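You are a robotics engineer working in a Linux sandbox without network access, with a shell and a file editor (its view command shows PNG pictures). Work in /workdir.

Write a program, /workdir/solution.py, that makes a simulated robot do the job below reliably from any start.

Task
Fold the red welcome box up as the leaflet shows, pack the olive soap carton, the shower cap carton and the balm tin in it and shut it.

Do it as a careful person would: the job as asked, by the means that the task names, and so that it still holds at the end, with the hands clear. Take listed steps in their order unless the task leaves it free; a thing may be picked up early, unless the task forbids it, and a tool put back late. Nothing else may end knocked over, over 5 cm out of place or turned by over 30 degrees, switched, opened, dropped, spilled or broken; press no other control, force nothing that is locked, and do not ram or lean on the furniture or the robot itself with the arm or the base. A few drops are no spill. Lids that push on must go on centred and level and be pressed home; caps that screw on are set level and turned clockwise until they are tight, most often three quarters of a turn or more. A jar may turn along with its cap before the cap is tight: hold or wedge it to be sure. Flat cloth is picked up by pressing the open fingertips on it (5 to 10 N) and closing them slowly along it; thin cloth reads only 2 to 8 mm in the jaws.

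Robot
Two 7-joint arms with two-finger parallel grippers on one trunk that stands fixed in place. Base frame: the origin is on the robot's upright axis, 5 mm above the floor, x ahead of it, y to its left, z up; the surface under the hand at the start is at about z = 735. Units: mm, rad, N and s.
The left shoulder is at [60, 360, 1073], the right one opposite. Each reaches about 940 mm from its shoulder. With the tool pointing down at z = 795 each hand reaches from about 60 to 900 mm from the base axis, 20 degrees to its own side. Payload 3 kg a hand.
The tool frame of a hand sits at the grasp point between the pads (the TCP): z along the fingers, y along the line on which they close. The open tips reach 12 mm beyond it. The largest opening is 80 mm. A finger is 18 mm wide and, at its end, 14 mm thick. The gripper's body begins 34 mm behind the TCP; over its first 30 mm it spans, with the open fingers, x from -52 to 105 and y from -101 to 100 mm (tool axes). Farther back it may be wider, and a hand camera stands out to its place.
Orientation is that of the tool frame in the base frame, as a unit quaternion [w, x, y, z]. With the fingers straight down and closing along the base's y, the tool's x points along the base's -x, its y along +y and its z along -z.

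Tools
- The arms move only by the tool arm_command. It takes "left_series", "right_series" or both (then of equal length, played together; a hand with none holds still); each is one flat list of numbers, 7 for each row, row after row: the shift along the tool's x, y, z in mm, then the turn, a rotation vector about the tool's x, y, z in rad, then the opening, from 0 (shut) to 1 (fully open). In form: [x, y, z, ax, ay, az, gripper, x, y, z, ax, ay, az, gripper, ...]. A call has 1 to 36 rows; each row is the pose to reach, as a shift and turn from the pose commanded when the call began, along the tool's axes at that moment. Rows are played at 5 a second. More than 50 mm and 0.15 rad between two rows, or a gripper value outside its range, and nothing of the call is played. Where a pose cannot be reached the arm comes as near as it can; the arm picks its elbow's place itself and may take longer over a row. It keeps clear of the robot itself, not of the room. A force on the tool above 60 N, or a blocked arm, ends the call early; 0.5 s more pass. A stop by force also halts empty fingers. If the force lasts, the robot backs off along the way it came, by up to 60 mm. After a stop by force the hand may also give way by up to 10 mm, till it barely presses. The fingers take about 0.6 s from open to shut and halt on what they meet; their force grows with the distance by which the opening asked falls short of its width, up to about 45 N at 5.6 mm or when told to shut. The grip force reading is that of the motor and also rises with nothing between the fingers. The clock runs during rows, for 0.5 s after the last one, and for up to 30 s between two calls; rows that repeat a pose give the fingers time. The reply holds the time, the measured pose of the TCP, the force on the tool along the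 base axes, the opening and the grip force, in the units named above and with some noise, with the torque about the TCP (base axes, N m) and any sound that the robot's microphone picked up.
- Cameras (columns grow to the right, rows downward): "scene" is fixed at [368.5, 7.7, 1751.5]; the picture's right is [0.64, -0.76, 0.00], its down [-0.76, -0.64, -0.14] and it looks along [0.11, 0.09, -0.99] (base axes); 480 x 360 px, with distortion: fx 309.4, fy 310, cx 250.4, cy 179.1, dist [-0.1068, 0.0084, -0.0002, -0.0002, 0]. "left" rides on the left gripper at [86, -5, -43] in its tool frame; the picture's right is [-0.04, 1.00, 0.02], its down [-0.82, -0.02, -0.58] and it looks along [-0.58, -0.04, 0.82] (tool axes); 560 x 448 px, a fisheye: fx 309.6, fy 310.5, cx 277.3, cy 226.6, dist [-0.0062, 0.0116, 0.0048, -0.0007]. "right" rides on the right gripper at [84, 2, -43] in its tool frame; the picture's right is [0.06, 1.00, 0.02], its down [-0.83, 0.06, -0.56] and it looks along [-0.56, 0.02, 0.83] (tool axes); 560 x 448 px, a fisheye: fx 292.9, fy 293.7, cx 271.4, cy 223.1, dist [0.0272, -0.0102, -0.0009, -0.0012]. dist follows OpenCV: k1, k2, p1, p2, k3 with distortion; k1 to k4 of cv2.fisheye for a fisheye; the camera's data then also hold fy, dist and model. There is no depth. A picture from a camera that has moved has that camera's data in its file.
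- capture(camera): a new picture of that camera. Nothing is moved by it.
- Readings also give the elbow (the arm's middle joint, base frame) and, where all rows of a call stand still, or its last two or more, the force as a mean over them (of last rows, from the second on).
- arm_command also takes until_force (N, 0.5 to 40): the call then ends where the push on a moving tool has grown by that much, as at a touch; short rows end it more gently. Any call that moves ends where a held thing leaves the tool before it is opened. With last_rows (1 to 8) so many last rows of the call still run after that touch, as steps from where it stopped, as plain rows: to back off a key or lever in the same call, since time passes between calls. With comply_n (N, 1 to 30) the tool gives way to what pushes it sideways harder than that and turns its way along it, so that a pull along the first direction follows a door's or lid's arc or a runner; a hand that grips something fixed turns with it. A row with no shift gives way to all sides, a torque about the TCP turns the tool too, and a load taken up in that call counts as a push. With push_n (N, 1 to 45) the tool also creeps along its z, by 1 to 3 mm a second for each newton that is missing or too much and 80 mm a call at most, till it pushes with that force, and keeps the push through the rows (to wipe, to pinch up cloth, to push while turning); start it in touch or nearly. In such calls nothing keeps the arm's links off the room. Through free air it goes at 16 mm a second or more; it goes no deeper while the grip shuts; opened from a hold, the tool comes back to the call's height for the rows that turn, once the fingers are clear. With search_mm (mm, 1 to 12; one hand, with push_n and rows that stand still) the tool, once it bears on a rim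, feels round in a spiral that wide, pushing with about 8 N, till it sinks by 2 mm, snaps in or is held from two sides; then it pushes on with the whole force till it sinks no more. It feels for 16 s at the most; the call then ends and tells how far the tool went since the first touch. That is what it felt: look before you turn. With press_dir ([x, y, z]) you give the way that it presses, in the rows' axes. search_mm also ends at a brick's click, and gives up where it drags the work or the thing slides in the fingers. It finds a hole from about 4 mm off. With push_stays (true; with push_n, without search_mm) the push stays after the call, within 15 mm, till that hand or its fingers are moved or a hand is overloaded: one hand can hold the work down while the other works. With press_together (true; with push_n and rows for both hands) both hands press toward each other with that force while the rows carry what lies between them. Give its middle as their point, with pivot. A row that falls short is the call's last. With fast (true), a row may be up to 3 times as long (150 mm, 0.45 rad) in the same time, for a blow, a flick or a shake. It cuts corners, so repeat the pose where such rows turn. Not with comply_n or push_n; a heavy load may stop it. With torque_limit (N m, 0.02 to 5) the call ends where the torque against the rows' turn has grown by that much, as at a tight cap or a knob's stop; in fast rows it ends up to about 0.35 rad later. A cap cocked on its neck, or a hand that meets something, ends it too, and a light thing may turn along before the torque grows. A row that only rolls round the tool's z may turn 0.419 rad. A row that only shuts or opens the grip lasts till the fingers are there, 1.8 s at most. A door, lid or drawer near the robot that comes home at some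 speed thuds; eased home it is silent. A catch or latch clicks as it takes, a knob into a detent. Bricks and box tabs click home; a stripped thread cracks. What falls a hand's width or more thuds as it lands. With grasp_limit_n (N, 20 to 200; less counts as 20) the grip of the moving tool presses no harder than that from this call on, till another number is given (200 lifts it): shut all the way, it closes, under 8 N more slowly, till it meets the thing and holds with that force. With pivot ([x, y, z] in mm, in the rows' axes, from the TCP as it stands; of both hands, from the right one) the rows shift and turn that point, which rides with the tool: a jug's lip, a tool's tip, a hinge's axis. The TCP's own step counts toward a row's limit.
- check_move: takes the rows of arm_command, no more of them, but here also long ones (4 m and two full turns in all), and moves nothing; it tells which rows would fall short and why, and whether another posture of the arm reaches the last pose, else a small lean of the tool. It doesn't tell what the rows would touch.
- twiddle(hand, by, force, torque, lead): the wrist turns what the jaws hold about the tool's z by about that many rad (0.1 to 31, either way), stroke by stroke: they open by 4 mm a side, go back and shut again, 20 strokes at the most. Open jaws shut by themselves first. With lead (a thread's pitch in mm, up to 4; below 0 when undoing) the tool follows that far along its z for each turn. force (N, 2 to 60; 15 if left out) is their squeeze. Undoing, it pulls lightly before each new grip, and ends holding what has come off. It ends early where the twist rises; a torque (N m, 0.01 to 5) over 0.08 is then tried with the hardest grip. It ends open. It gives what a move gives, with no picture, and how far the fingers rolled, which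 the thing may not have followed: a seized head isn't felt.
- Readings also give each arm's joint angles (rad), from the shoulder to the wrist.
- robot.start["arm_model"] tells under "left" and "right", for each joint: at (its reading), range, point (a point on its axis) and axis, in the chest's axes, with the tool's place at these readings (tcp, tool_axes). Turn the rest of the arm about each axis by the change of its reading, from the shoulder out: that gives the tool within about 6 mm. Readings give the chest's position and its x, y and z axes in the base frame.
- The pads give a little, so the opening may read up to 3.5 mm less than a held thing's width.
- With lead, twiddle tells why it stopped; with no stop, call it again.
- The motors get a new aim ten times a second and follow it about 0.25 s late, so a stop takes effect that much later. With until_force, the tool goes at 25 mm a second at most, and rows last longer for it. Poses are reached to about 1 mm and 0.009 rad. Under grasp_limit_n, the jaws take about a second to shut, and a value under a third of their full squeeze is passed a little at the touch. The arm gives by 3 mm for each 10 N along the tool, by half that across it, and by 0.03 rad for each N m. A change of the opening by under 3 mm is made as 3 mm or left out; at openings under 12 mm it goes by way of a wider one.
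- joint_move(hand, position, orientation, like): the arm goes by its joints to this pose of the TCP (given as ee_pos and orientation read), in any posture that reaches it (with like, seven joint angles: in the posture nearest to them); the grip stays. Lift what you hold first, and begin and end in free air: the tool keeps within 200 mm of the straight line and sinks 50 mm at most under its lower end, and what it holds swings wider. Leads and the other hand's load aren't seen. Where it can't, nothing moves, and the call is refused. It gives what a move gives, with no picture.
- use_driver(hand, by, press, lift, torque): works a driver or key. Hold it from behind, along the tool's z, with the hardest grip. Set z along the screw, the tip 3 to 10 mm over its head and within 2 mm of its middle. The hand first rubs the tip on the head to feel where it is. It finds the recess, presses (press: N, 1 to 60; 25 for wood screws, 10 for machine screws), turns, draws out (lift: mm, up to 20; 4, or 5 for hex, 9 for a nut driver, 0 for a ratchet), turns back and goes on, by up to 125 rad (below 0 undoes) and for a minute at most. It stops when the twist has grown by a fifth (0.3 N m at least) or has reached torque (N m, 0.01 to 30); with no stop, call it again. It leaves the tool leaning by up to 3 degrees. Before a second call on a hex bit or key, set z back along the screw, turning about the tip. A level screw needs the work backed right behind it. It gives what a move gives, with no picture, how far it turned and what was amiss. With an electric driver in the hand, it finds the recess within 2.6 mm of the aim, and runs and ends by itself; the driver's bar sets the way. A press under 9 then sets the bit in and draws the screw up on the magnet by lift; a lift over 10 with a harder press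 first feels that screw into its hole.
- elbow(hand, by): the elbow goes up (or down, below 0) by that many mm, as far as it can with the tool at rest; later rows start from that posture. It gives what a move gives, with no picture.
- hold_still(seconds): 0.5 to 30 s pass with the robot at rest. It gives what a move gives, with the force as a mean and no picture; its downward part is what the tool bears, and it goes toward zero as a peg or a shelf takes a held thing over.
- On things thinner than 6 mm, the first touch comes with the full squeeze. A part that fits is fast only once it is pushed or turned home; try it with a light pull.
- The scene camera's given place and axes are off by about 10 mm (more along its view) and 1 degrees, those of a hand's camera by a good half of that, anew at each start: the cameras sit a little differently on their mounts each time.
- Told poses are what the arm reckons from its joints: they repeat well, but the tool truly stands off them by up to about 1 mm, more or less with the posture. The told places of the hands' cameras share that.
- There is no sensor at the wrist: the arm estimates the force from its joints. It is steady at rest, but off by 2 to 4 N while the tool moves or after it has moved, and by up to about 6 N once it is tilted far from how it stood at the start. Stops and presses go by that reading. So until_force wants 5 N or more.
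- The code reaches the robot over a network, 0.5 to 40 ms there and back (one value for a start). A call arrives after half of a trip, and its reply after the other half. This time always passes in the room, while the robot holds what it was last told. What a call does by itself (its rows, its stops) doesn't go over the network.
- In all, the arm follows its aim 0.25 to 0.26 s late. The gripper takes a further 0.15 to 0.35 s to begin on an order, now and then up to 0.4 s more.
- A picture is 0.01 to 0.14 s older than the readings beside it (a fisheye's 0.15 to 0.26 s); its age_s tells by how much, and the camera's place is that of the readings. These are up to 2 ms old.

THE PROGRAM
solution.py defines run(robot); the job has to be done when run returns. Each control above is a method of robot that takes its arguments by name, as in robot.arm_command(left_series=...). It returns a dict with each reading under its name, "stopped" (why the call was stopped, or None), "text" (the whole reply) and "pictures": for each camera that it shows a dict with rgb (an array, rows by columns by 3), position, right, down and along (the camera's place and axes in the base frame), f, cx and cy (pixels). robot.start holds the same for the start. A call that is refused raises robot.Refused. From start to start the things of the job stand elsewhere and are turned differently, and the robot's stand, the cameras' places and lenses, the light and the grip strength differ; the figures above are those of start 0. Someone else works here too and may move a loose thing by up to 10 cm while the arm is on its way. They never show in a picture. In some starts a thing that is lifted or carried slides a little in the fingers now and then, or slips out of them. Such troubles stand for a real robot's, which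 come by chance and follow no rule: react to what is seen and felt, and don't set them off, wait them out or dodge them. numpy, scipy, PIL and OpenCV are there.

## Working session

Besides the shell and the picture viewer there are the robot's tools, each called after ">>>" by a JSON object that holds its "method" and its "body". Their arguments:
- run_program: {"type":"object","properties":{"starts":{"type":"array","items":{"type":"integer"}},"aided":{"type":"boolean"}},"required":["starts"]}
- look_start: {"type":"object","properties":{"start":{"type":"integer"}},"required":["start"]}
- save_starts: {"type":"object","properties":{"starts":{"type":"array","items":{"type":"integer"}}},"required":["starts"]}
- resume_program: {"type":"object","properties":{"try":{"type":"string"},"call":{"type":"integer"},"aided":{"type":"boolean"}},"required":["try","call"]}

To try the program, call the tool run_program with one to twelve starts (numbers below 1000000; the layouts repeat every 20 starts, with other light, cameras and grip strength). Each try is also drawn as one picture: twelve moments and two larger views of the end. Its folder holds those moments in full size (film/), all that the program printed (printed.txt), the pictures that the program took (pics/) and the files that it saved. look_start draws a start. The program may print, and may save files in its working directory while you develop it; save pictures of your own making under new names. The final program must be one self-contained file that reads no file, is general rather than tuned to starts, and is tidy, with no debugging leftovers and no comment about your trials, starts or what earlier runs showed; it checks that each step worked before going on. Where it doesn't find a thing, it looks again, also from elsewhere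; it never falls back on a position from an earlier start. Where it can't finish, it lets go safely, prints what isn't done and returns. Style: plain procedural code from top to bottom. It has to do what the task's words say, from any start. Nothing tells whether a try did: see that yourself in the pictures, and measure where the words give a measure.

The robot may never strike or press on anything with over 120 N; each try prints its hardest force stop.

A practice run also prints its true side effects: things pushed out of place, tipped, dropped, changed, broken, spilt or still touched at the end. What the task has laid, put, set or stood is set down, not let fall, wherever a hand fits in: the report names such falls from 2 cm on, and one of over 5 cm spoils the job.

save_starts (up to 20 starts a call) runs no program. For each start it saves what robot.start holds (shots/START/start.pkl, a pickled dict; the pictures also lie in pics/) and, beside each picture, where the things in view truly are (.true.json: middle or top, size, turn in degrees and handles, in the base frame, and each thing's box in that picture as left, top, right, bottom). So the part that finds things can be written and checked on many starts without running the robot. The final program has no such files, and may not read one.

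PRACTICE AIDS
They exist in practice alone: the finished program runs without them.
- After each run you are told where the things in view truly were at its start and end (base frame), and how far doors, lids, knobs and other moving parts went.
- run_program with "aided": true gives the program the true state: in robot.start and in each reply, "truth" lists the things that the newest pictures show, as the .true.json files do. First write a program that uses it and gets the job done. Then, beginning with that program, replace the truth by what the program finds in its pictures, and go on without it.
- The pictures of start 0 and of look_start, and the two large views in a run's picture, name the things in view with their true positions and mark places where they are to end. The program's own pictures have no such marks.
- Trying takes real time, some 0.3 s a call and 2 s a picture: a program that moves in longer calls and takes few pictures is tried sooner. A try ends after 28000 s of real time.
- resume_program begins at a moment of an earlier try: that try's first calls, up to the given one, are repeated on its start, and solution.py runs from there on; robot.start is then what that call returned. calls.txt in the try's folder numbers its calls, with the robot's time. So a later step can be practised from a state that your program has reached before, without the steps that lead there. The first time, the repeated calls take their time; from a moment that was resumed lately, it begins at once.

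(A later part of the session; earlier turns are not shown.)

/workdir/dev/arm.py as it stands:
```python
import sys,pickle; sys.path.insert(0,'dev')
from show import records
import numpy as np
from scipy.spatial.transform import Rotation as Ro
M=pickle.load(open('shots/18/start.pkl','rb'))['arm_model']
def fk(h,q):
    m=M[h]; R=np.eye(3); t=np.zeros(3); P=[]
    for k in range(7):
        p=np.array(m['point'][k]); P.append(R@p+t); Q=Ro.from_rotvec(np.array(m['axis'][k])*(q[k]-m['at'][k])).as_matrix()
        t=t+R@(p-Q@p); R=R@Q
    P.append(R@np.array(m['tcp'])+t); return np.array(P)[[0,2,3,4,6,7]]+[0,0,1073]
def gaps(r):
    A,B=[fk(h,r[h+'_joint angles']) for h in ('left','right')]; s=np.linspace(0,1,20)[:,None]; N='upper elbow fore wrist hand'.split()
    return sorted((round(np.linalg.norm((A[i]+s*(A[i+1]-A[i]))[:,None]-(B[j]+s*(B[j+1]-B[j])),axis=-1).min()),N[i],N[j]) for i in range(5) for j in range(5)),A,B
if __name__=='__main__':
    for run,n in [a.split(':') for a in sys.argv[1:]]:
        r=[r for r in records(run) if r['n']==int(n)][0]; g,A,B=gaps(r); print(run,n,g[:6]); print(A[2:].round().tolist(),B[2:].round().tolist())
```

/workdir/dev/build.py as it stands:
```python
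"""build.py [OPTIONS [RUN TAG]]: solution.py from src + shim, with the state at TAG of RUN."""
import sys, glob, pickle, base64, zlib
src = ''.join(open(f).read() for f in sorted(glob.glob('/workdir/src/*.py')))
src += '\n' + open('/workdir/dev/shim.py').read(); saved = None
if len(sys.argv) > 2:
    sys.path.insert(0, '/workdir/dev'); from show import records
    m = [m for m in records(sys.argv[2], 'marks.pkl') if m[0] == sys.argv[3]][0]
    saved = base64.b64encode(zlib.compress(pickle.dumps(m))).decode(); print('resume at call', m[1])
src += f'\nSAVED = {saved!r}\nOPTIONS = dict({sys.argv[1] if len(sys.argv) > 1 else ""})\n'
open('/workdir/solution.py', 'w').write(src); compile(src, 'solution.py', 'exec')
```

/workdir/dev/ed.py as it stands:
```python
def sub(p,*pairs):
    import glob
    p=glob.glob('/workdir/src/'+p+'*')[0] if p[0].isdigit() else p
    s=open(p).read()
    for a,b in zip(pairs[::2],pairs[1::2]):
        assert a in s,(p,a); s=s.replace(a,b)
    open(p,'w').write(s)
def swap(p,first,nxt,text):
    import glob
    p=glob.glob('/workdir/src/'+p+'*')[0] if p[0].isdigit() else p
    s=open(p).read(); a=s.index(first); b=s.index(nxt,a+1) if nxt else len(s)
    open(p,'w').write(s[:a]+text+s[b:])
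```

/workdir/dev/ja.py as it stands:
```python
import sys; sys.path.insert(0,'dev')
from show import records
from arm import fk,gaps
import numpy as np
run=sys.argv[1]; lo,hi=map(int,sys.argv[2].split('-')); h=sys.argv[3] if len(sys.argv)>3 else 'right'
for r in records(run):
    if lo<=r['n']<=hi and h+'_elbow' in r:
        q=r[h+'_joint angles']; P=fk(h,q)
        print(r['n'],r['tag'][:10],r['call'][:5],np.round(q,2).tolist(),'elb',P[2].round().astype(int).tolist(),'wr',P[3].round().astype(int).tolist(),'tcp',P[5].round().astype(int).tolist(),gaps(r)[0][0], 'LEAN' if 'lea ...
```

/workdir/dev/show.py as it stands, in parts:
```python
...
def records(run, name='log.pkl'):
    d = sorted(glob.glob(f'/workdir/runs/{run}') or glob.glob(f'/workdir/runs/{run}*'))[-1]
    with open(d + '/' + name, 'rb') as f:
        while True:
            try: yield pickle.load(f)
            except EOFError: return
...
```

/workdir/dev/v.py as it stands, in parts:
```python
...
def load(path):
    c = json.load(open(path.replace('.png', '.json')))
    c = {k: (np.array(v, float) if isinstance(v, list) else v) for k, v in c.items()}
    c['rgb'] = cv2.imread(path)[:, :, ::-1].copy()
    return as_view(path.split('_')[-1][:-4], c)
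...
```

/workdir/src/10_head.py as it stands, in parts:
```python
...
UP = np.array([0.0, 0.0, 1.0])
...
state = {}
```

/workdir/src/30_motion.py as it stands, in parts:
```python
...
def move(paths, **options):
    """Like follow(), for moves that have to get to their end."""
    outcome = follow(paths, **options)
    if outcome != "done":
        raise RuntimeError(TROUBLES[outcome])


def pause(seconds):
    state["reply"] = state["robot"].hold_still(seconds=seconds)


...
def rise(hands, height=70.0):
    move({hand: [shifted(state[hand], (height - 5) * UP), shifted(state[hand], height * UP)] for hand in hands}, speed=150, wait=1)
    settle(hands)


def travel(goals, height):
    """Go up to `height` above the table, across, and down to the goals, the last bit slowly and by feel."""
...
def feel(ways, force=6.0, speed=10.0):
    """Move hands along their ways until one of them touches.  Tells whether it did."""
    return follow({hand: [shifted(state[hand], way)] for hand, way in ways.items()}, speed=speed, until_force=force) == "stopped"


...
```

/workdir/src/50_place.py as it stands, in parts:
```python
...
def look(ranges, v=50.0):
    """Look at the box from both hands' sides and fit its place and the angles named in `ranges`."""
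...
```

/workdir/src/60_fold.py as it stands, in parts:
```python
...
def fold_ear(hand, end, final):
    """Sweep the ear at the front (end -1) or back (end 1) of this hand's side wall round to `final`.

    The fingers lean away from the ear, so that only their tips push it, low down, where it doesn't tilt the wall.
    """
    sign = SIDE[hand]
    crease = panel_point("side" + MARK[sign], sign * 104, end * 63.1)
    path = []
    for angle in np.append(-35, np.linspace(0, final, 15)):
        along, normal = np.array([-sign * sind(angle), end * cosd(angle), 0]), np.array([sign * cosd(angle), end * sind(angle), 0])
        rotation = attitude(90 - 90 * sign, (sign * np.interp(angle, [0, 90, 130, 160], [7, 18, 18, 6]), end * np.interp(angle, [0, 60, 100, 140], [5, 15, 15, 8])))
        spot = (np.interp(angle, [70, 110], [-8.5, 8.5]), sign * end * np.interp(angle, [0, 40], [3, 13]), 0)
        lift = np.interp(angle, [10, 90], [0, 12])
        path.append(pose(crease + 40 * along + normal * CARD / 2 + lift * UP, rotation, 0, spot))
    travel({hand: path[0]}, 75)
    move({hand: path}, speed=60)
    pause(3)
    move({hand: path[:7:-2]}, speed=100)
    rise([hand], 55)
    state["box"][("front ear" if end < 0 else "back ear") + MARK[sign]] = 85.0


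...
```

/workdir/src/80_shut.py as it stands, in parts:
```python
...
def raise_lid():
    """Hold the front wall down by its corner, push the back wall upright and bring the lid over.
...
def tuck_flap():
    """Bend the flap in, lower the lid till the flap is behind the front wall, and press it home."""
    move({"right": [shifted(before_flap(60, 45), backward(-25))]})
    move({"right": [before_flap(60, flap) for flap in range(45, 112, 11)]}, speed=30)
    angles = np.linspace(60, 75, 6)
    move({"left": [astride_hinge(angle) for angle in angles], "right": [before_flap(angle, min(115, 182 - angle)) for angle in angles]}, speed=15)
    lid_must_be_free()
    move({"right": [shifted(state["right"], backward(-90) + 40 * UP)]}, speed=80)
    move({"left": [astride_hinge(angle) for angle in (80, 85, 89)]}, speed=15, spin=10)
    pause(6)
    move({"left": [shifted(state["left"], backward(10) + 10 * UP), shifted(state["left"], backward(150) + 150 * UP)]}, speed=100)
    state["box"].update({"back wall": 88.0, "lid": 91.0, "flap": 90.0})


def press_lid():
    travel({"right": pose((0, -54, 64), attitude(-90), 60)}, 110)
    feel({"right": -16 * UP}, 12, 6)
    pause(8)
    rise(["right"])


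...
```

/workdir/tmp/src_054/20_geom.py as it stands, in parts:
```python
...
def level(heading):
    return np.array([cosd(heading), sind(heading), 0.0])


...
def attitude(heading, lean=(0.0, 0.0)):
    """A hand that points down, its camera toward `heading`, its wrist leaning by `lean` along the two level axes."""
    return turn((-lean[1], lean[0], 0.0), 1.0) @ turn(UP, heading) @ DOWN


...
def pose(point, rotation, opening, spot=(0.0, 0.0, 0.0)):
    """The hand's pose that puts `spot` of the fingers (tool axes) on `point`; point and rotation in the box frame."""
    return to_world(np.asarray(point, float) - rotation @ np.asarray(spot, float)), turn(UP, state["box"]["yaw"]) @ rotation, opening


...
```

```bash
cd /workdir && python3 dev/show.py 070_start83 68-99 | cut -c1-330; python3 dev/ja.py 070_start83 88-96 left | cut -c1-200;  python3 dev/ja.py 070_start83 110-113 left | cut -c1-200
```

```text
== fold_ears
68 t148 L(104.5,12.8,80.9)F(1,0,0)w43.9
69 t149 L(104.3,12.6,60.6)F(1,1,3)
70 t151 L(95.1,-0.2,28.0)F(-1,1,1)
71 t153 L(95.0,-0.3,28.1)F(-1,1,1)w2.7
72 t155 R(-120.8,-97.8,37.4)F(-1,2,-2)w0.0
73 t156 R(-120.6,-98.0,17.6)F(0,1,0)
74 t160 R(-64.2,-38.8,30.0)F(0,2,-1)
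75 t163
76 t165 R(-47.0,-76.0,27.9)F(-1,0,-2)
77 t166 R(-46.5,-76.0,82.3)F(0,1,-1)
78 t168 R(-120.5,98.7,37.7)F(1,2,-1)
79 t170 R(-120.2,97.8,17.6)F(0,1,-1)
80 t174 R(-64.3,38.8,30.0)F(1,0,2)
81 t177
82 t179 R(-46.7,76.4,27.9)F(1,1,-1)
83 t180 R(-46.5,75.9,82.2)F(1,1,-1)
84 t182 R(-189.9,0.1,99.9)F(1,1,-1)
85 t184 L(85.8,-0.2,29.3)F(2,-1,1)
86 t185 L(85.8,-0.2,29.3)F(2,-1,1)w35.9
87 t186 L(83.2,24.6,94.7)F(0,2,0)
88 t190 L(170.5,-49.5,100.2)F(-1,-1,0)w0.0
89 t194 R(-104.4,11.8,80.3)F(2,-1,-2)w44.4
90 t195 R(-104.4,12.2,60.2)F(0,1,-3)
91 t197 R(-95.2,-0.4,27.6)F(1,2,-1)
92 t199 R(-95.2,-0.4,27.7)F(0,2,-1)w2.7
93 t200 L(121.1,-97.4,38.5)F(-1,2,1)
94 t202 L(121.4,-97.8,17.6)F(-1,1,1)
95 t205 L(59.8,-85.7,42.2)F(3,-1,0) STOP stopped in row 14 (left hand): the force on the tool passed 
96 t206 R(-99.5,9.1,32.6)F(0,0,-1)w29.8
97 t210 R(-114.0,27.3,195.3)F(0,1,-2)
98 t211 L(59.8,-88.7,42.7)F(4,-7,-1)w29.1
99 t214 L(73.0,-96.5,196.4)F(0,1,0)w29.9
88 fold_ears arm_c [-1.45, 1.28, 1.41, 2.2, -1.31, 1.26, -1.55] elb [177, 655, 1152] wr [512, 477, 1051] tcp [569, 404, 846] (350, 'upper', 'wrist') 
89 fold_ears arm_c [-1.46, 1.28, 1.41, 2.2, -1.31, 1.26, -1.55] elb [176, 655, 1152] wr [512, 478, 1051] tcp [568, 405, 846] (280, 'upper', 'fore') 
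90 fold_ears arm_c [-1.45, 1.28, 1.41, 2.2, -1.31, 1.26, -1.55] elb [177, 655, 1152] wr [512, 477, 1052] tcp [569, 405, 846] (285, 'upper', 'fore') 
91 fold_ears arm_c [-1.45, 1.28, 1.41, 2.2, -1.31, 1.26, -1.55] elb [177, 655, 1152] wr [512, 477, 1052] tcp [569, 405, 846] (286, 'hand', 'hand') 
92 fold_ears arm_c [-1.45, 1.28, 1.41, 2.2, -1.31, 1.26, -1.55] elb [177, 655, 1152] wr [512, 477, 1052] tcp [569, 405, 846] (286, 'hand', 'hand') 
93 fold_ears arm_c [-1.21, 1.32, 1.28, 2.1, -1.35, 1.26, -1.42] elb [245, 623, 1128] wr [546, 409, 994] tcp [578, 335, 784] (244, 'hand', 'hand') 
94 fold_ears arm_c [-1.18, 1.34, 1.24, 2.09, -1.38, 1.23, -1.42] elb [250, 621, 1120] wr [546, 409, 973] tcp [578, 336, 763] (244, 'hand', 'hand') 
95 fold_ears arm_c [-1.16, 1.34, 1.29, 2.11, -1.17, 1.36, -1.39] elb [258, 615, 1122] wr [546, 380, 994] tcp [535, 293, 787] (199, 'hand', 'hand') 
96 fold_ears arm_c [-1.16, 1.34, 1.29, 2.11, -1.17, 1.36, -1.39] elb [258, 615, 1122] wr [546, 379, 994] tcp [534, 292, 787] (195, 'hand', 'hand') 
110 fold_ears+ arm_c [-1.26, 1.45, 1.34, 2.15, -1.45, 1.38, -1.38] elb [232, 637, 1093] wr [533, 405, 993] tcp [561, 330, 783] (241, 'hand', 'hand') 
111 fold_ears+ arm_c [-1.24, 1.4, 1.28, 2.14, -1.44, 1.3, -1.38] elb [238, 632, 1102] wr [532, 405, 974] tcp [561, 331, 764] (241, 'hand', 'hand') 
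112 fold_ears+ arm_c [-1.36, 1.33, 1.3, 2.39, -1.45, 1.31, -1.27] elb [202, 650, 1126] wr [466, 393, 988] tcp [480, 322, 775] (168, 'hand', 'hand') 
113 fold_ears+ hold_ [-1.36, 1.34, 1.3, 2.39, -1.45, 1.31, -1.27] elb [202, 649, 1125] wr [466, 393, 988] tcp [480, 321, 775] (168, 'hand', 'hand') 
```

```bash
cd /workdir && python3 - <<'E'
import sys; sys.path.insert(0,'dev')
from show import records
for r in records('070_start83'):
    if r['n']==95: print(r['stopped']); print([l for l in r['text'].split('\n') if not l.startswith(('left_','right_','chest'))]); print(r['kw'])
import json,glob
seen={}
for f in glob.glob('shots/3/**/*.true.json',recursive=True):
    d=json.load(open(f)); d=d if isinstance(d,list) else d.get('things',d)
    for t in d:
        if 'welcome' not in t['name']: seen[t['name']]={k:t[k] for k in ('centre','size','yaw') if k in t}
print(seen)
E
ls runs/070_start83/pics | head -60 | tr '\n' ' '; cat dev/v.py | head -20
```

```text
stopped in row 14 (left hand): the force on the tool passed its limit at 68 N (the readings are from after the stop); the commanded pose is now the measured one
['t: 204.9', "left joints allow a turn about the tool's z of: [2.269, -4.887]", 'stops so far: 1, the hardest at 68 N', 'stopped in row 14 (left hand): the force on the tool passed its limit at 68 N (the readings are from after the stop); the commanded pose is now the measured one']
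{'left_series': 17}
{'olive soap carton': {'centre': [429.0, -38.0, 748.0], 'size': [60.0, 40.0, 22.0], 'yaw': 5.0}, 'shower cap carton': {'centre': [400.0, -103.0, 746.0], 'size': [60.0, 40.0, 18.0], 'yaw': 88.0}, 'balm tin': {'centre': [392.0, -197.0, 746.0], 'size': [41.0, 41.0, 19.0], 'yaw': -33.0}, 'box leaflet': {'centre': [743.0, 155.0, 866.0], 'size': [420.0, 193.0, 265.0], 'yaw': -97.0}, 'fire extinguisher': {'centre': [663.0, -349.0, 899.0], 'size': [187.0, 157.0, 478.0], 'yaw': -178.0}}
000_left.json 000_left.png 000_right.json 000_right.png 000_scene.json 000_scene.png 003_left.json 003_left.png 004_right.json 004_right.png 008_right.json 008_right.png 009_left.json 009_left.png 012_right.json 012_right.png 013_left.json 013_left.png 017_right.json 017_right.png 018_left.json 018_left.png 025_left.json 025_left.png 026_right.json 026_right.png 044_left.json 044_left.png 045_right.json 045_right.png 086_left.json 086_left.png 087_right.json 087_right.png 131_left.json 131_left.png 132_right.json 132_right.png 161_left.json 161_left.png 162_right.json 162_right.png 219_left.json 219_left.png 220_right.json 220_right.png 239_left.json 239_left.png 240_right.json 240_right.png 260_left.json 260_left.png 261_right.json 261_right.png 294_left.json 294_left.png 295_right.json 295_right.png 312_left.json 312_left.png import sys, pickle, glob, os, time, json
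exec(''.join(open(f).read() for f in sorted(glob.glob('/workdir/src/*.py'))) + open('/workdir/dev/shim.py').read())
state['trims'] = {h: np.zeros(6) for h in HANDS}
def rundir(run): return sorted(glob.glob(f'/workdir/runs/{run}') or glob.glob(f'/workdir/runs/{run}*'))[-1]
def records(run, name='log.pkl'):
    with open(rundir(run) + '/' + name, 'rb') as f:
        while True:
            try: yield pickle.load(f)
            except EOFError: return
def load(path):
    c = json.load(open(path.replace('.png', '.json')))
    c = {k: (np.array(v, float) if isinstance(v, list) else v) for k, v in c.items()}
    c['rgb'] = cv2.imread(path)[:, :, ::-1].copy()
    return as_view(path.split('_')[-1][:-4], c)
def draw(view, box, s=1, matches=False):
    im = cv2.resize(np.clip(view['rgb'][:, :, ::-1] * 1.3, 0, 255).astype(np.uint8), None, fx=s, fy=s, interpolation=cv2.INTER_CUBIC)
    n, p, w = rim_samples(); P = placed(box, n, p); vis = first_hits(box, eye(view)[0], P)[1] > 0.999
    for q in project(view, P[vis]): cv2.circle(im, tuple(np.round((q + 0.5) * s - 0.5).astype(int)), 0 if s < 3 else 1, (0, 255, 255), -1)
    if matches:
        for q in outline_matches(view, box, 3)[2]: cv2.circle(im, tuple(np.round((q + 0.5) * s - 0.5).astype(int)), 1, (255, 255, 0), -1)
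```

```bash
cd /workdir && ls runs/070_start83/film; python3 - <<'E'
import cv2,numpy as np,glob
d='runs/070_start83/'
F=sorted(glob.glob(d+'film/*'))
ims=[cv2.imread(d+'pics/044_left.png'),cv2.imread(d+'pics/086_left.png')]
a=np.hstack(ims)
b=[cv2.imread(f) for f in F[2:4]]
b=np.hstack([cv2.resize(i,(560,int(560*i.shape[0]/i.shape[1]))) for i in b])
cv2.imwrite('tmp/a.png',np.vstack([a,b]))
E
```

```text
00_0s.png
01_41s.png
02_65s.png
03_105s.png
04_156s.png
05_197s.png
06_278s.png
07_344s.png
08_485s.png
09_670s.png
10_745s.png
11_847s.png
```

View /workdir/tmp/a.png

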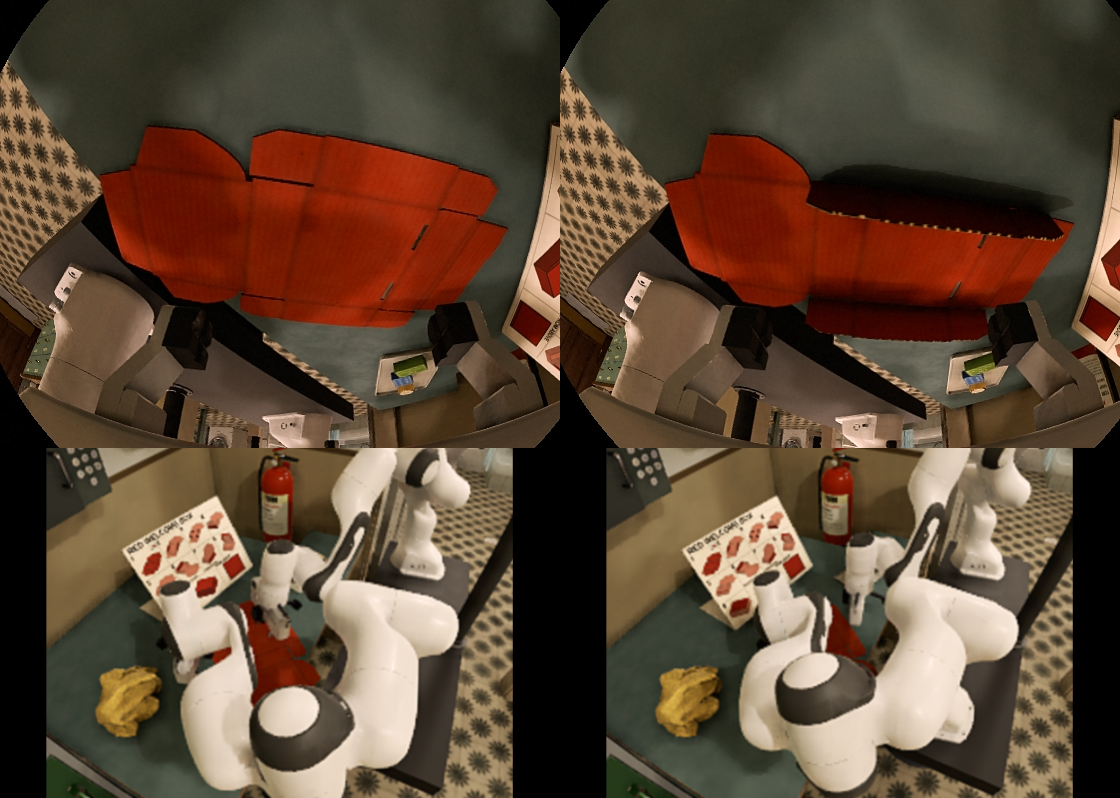

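```bash
cd /workdir && python3 - <<'E'
import sys,glob,os; sys.path.insert(0,'dev')
from show import records
n=0
for d in sorted(glob.glob('runs/0[3-9]*')):
    if not os.path.exists(d+'/log.pkl'): continue
    R=list(records(os.path.basename(d))); n+=any(r['tag']=='fold_ears' for r in R)
    for r in R:
        if 'passed its limit' in (r.get('stopped') or ''): print(os.path.basename(d),r['n'],r['tag'],r['stopped'][:90])
print(n)
E
for s in 069_start63 069_start61 066_start60; do python3 dev/show.py $s fold_ears | sed -n '28,31p' | cut -c1-200; done; cat runs/070_start83/calls.txt | sed -n '85,87p;114,120p' | cut -c1-150
```

```text
039_start8 66 lay_out stopped in row 4 (left hand): the force on the tool passed its limit at 62 N (the readings
040_start0 21 lay_out stopped in row 5 (left hand): the force on the tool passed its limit at 66 N (the readings
040_start6 31 lay_out stopped in row 7 (left hand): the force on the tool passed its limit at 67 N (the readings
059_start48 224 fold_front+ stopped in row 9 (right hand): the force on the tool passed its limit at 60 N (the reading
059_start48 256 fold_front++ stopped in row 8 (right hand): the force on the tool passed its limit at 69 N (the reading
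064_start53 419 pack balm stopped (right hand): the force on the tool passed its limit at 60 N (the readings are fro
070_start83 95 fold_ears stopped in row 14 (left hand): the force on the tool passed its limit at 68 N (the reading
53
93 t200 L(120.8,-97.4,37.2)F(-1,0,-1) box(0,-2,0,0)
94 t201 L(121.5,-97.0,16.6)F(-1,0,0)
95 t205 L(65.5,-38.7,29.9)F(-1,-1,-1) box(0,-1,0,0) S+75 FE+154 W-1
96 t209
93 t205 L(120.0,-98.4,37.6)F(0,-1,1)
94 t206 L(120.8,-98.1,17.9)F(1,0,1)
95 t210 L(65.1,-38.6,29.9)F(-1,-1,1) box(1,1,0,0) S+77 FE+154
96 t214
124 t269 L(119.9,-97.1,37.5)F(-1,-1,0)
125 t270 L(120.3,-97.6,17.4)F(-1,0,-1)
126 t274 L(64.5,-37.9,30.3)F(-2,-2,-1) box(1,1,0,0) S+77 FE+151
127 t278
85 183.8 s arm_command
86 185.3 s arm_command
87 186.4 s arm_command
114 243.6 s arm_command
115 244.9 s arm_command
116 247.2 s arm_command
117 248.5 s arm_command
118 252.4 s arm_command
119 255.9 s hold_still
120 257.4 s arm_command
```

```bash
cd /workdir && python3 - <<'E'
import sys,glob,os; sys.path.insert(0,'dev')
from show import records
import numpy as np
for d in sorted(glob.glob('runs/06[3-9]*')):
    if not os.path.exists(d+'/log.pkl'): continue
    R=[r for r in records(os.path.basename(d)) if r['tag']=='shut' and r['call']!='capture']
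    if len(R)<20: continue
    out=[];T={}
    for r in R:
        live={t['name']:t for t in r.get('truth',[])}; T.update(live)
        g=lambda n:T.get('red welcome box '+n,{'now':0})['now']
        out.append(f"{g('back wall'):.0f}/{g('lid'):.0f}/{g('lid flap'):.0f}"+('h' if r['call']=='hold_still' else ''))
    print(os.path.basename(d),' '.join(out[11:24]))
E
```

```text
063_start42 90/61/107 90/77/101 87/81/94 88/94/86 88/94/86h 88/94/86 88/94/86 88/94/86 88/94/85 88/93/85h 88/93/85 88/93/85 88/93/85
063_start48 90/57/66 88/60/107 89/76/103 89/76/97 90/88/92 90/89/91h 90/89/91 90/89/91 90/89/91 90/90/90 90/90/90h 90/90/90 90/90/90
063_start50 89/62/109 90/77/105 90/78/97 89/92/88 89/92/88h 89/92/88 88/92/88 88/92/88 88/93/87 88/93/87h 88/93/87 88/93/87 88/93/87
063_start51 86/65/109 86/82/98 86/82/93 89/93/87 89/94/86h 89/94/86 89/94/86 89/94/86 89/94/85 89/95/85h 89/95/85 88/95/85 88/95/85
063_start53 90/58/110 90/74/107 90/74/98 88/90/89 88/90/89h 88/91/88 88/91/88 88/91/88 88/94/86 88/94/86h 88/94/86 88/94/86 88/94/86
065_start53 90/75/98 88/91/89 88/91/89h 87/91/88 87/91/88 87/91/88 88/94/86 88/94/86h 88/94/86 88/94/86 88/94/86 88/94/86 88/94/86h
066_start54 90/74/99 90/90/91 90/90/90h 90/90/90 90/90/90 90/90/90 90/91/89 90/92/89h 90/92/89 90/92/89 90/92/89 90/92/89 90/92/89h
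066_start57 89/75/98 88/92/88 88/92/88h 88/92/88 88/92/88 88/92/88 88/93/86 88/93/86h 88/93/86 88/93/86 88/93/86 88/93/86 88/93/86h
066_start58 90/68/66 90/82/55 90/82/55h 90/48/52 90/48/52 90/48/52 51/48/52 51/48/52h 51/48/52 51/48/52 51/48/52 51/48/52h
066_start59 90/75/98 88/92/88 88/92/88h 88/92/87 88/92/87 88/92/87 88/95/84 88/95/84h 88/95/84 88/95/84 88/95/84 88/95/84 88/95/84h
066_start60 89/73/98 88/90/90 88/90/90h 88/90/89 88/90/89 88/90/89 88/93/86 88/94/86h 88/93/86 88/93/86 88/93/86 88/93/86h
066_start75 90/74/98 88/92/88 88/92/88h 88/92/88 88/92/88 88/92/88 88/95/85 88/95/85h 88/95/85 88/95/85 88/95/85 88/95/85 88/95/85h
068_start58 86/79/94 89/91/88 89/92/88h 89/92/88 89/92/88 89/92/88 89/92/88 89/92/87h 89/92/87 88/92/87 88/92/87 88/92/87 88/92/87h
069_start61 90/76/98 88/92/87 88/92/87h 88/92/87 88/92/87 88/92/87 88/95/85 88/95/85h 88/95/85 88/95/85 88/95/85 88/95/85h
069_start66 90/76/98 88/94/86 88/94/86h 88/94/86 88/94/86 88/94/86 88/94/86 88/94/86h 88/94/86 88/94/86 88/94/86 88/94/86 88/94/86h
069_start67 87/77/95 88/91/88 88/91/88h 88/91/88 88/91/88 88/91/88 88/93/87 88/93/87h 88/93/87 88/93/87 88/93/87 88/93/87 88/93/87h
069_start76 90/75/98 88/91/89 88/91/89h 88/91/88 88/91/88 88/91/88 88/92/87 88/92/87h 88/92/87 88/92/87 88/92/87 88/92/87h
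```

```bash
cd /workdir && python3 - <<'E'
import sys; sys.path.insert(0,'dev')
from ed import *
swap('80','press_lid',None,'''def look_at_lid():
    look({"back wall": (0, 92), "lid": (0, 96), "flap": (0, 100)}, 0)


def lid_slope():
    return 180 - state["box"]["back wall"] - state["box"]["lid"]


def press_lid():
    """Press the lid's end down till the fingertips bear on the front wall beside it."""
    travel({"right": pose((0, -57, 68), attitude(-90), 60)}, 110)
    feel({"right": -20 * UP}, 10, 5)
    pause(8)
    rise(["right"])


def shut():
    if lid_slope() > 25:
        raise_lid()
        tuck_flap()
        look_at_lid()
    if lid_slope() <= 25 and state["box"]["flap"] > 50:
        press_lid()


def is_shut():
    look_at_lid()
    return state["box"]["back wall"] > 80 and lid_slope() < 6 and state["box"]["flap"] > 50


''')
sub('80','for angle in (80, 85, 89)]','for angle in (80, 84, 87)]','''lower the lid till the flap is behind the front wall, and press it home.''','''lower the lid till the flap is behind the front wall, and bring it down level.''',
'{"back wall": 88.0, "lid": 91.0, "flap": 90.0}','{"back wall": 88.0, "lid": 90.0, "flap": 90.0}')
sub('60','''    move({hand: path}, speed=60)
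''','''    move({hand: path}, speed=25, until_force=30)
''')
E
tail -42 src/80_shut.py | head -14; python3 dev/build.py "tolerate=8"
```

```text
    move({"right": [shifted(before_flap(60, 45), backward(-25))]})
    move({"right": [before_flap(60, flap) for flap in range(45, 112, 11)]}, speed=30)
    angles = np.linspace(60, 75, 6)
    move({"left": [astride_hinge(angle) for angle in angles], "right": [before_flap(angle, min(115, 182 - angle)) for angle in angles]}, speed=15)
    lid_must_be_free()
    move({"right": [shifted(state["right"], backward(-90) + 40 * UP)]}, speed=80)
    move({"left": [astride_hinge(angle) for angle in (80, 84, 87)]}, speed=15, spin=10)
    pause(6)
    move({"left": [shifted(state["left"], backward(10) + 10 * UP), shifted(state["left"], backward(150) + 150 * UP)]}, speed=100)
    state["box"].update({"back wall": 88.0, "lid": 90.0, "flap": 90.0})


def def look_at_lid():
    look({"back wall": (0, 92), "lid": (0, 96), "flap": (0, 100)}, 0)Traceback (most recent call last):
  File "/workdir/dev/build.py", line 10, in <module>
    open('/workdir/solution.py', 'w').write(src); compile(src, 'solution.py', 'exec')
                                                  ~~~~~~~^^^^^^^^^^^^^^^^^^^^^^^^^^^^
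  File "solution.py", line 1479
    def def look_at_lid():
        ^^^
SyntaxError: invalid syntax
```

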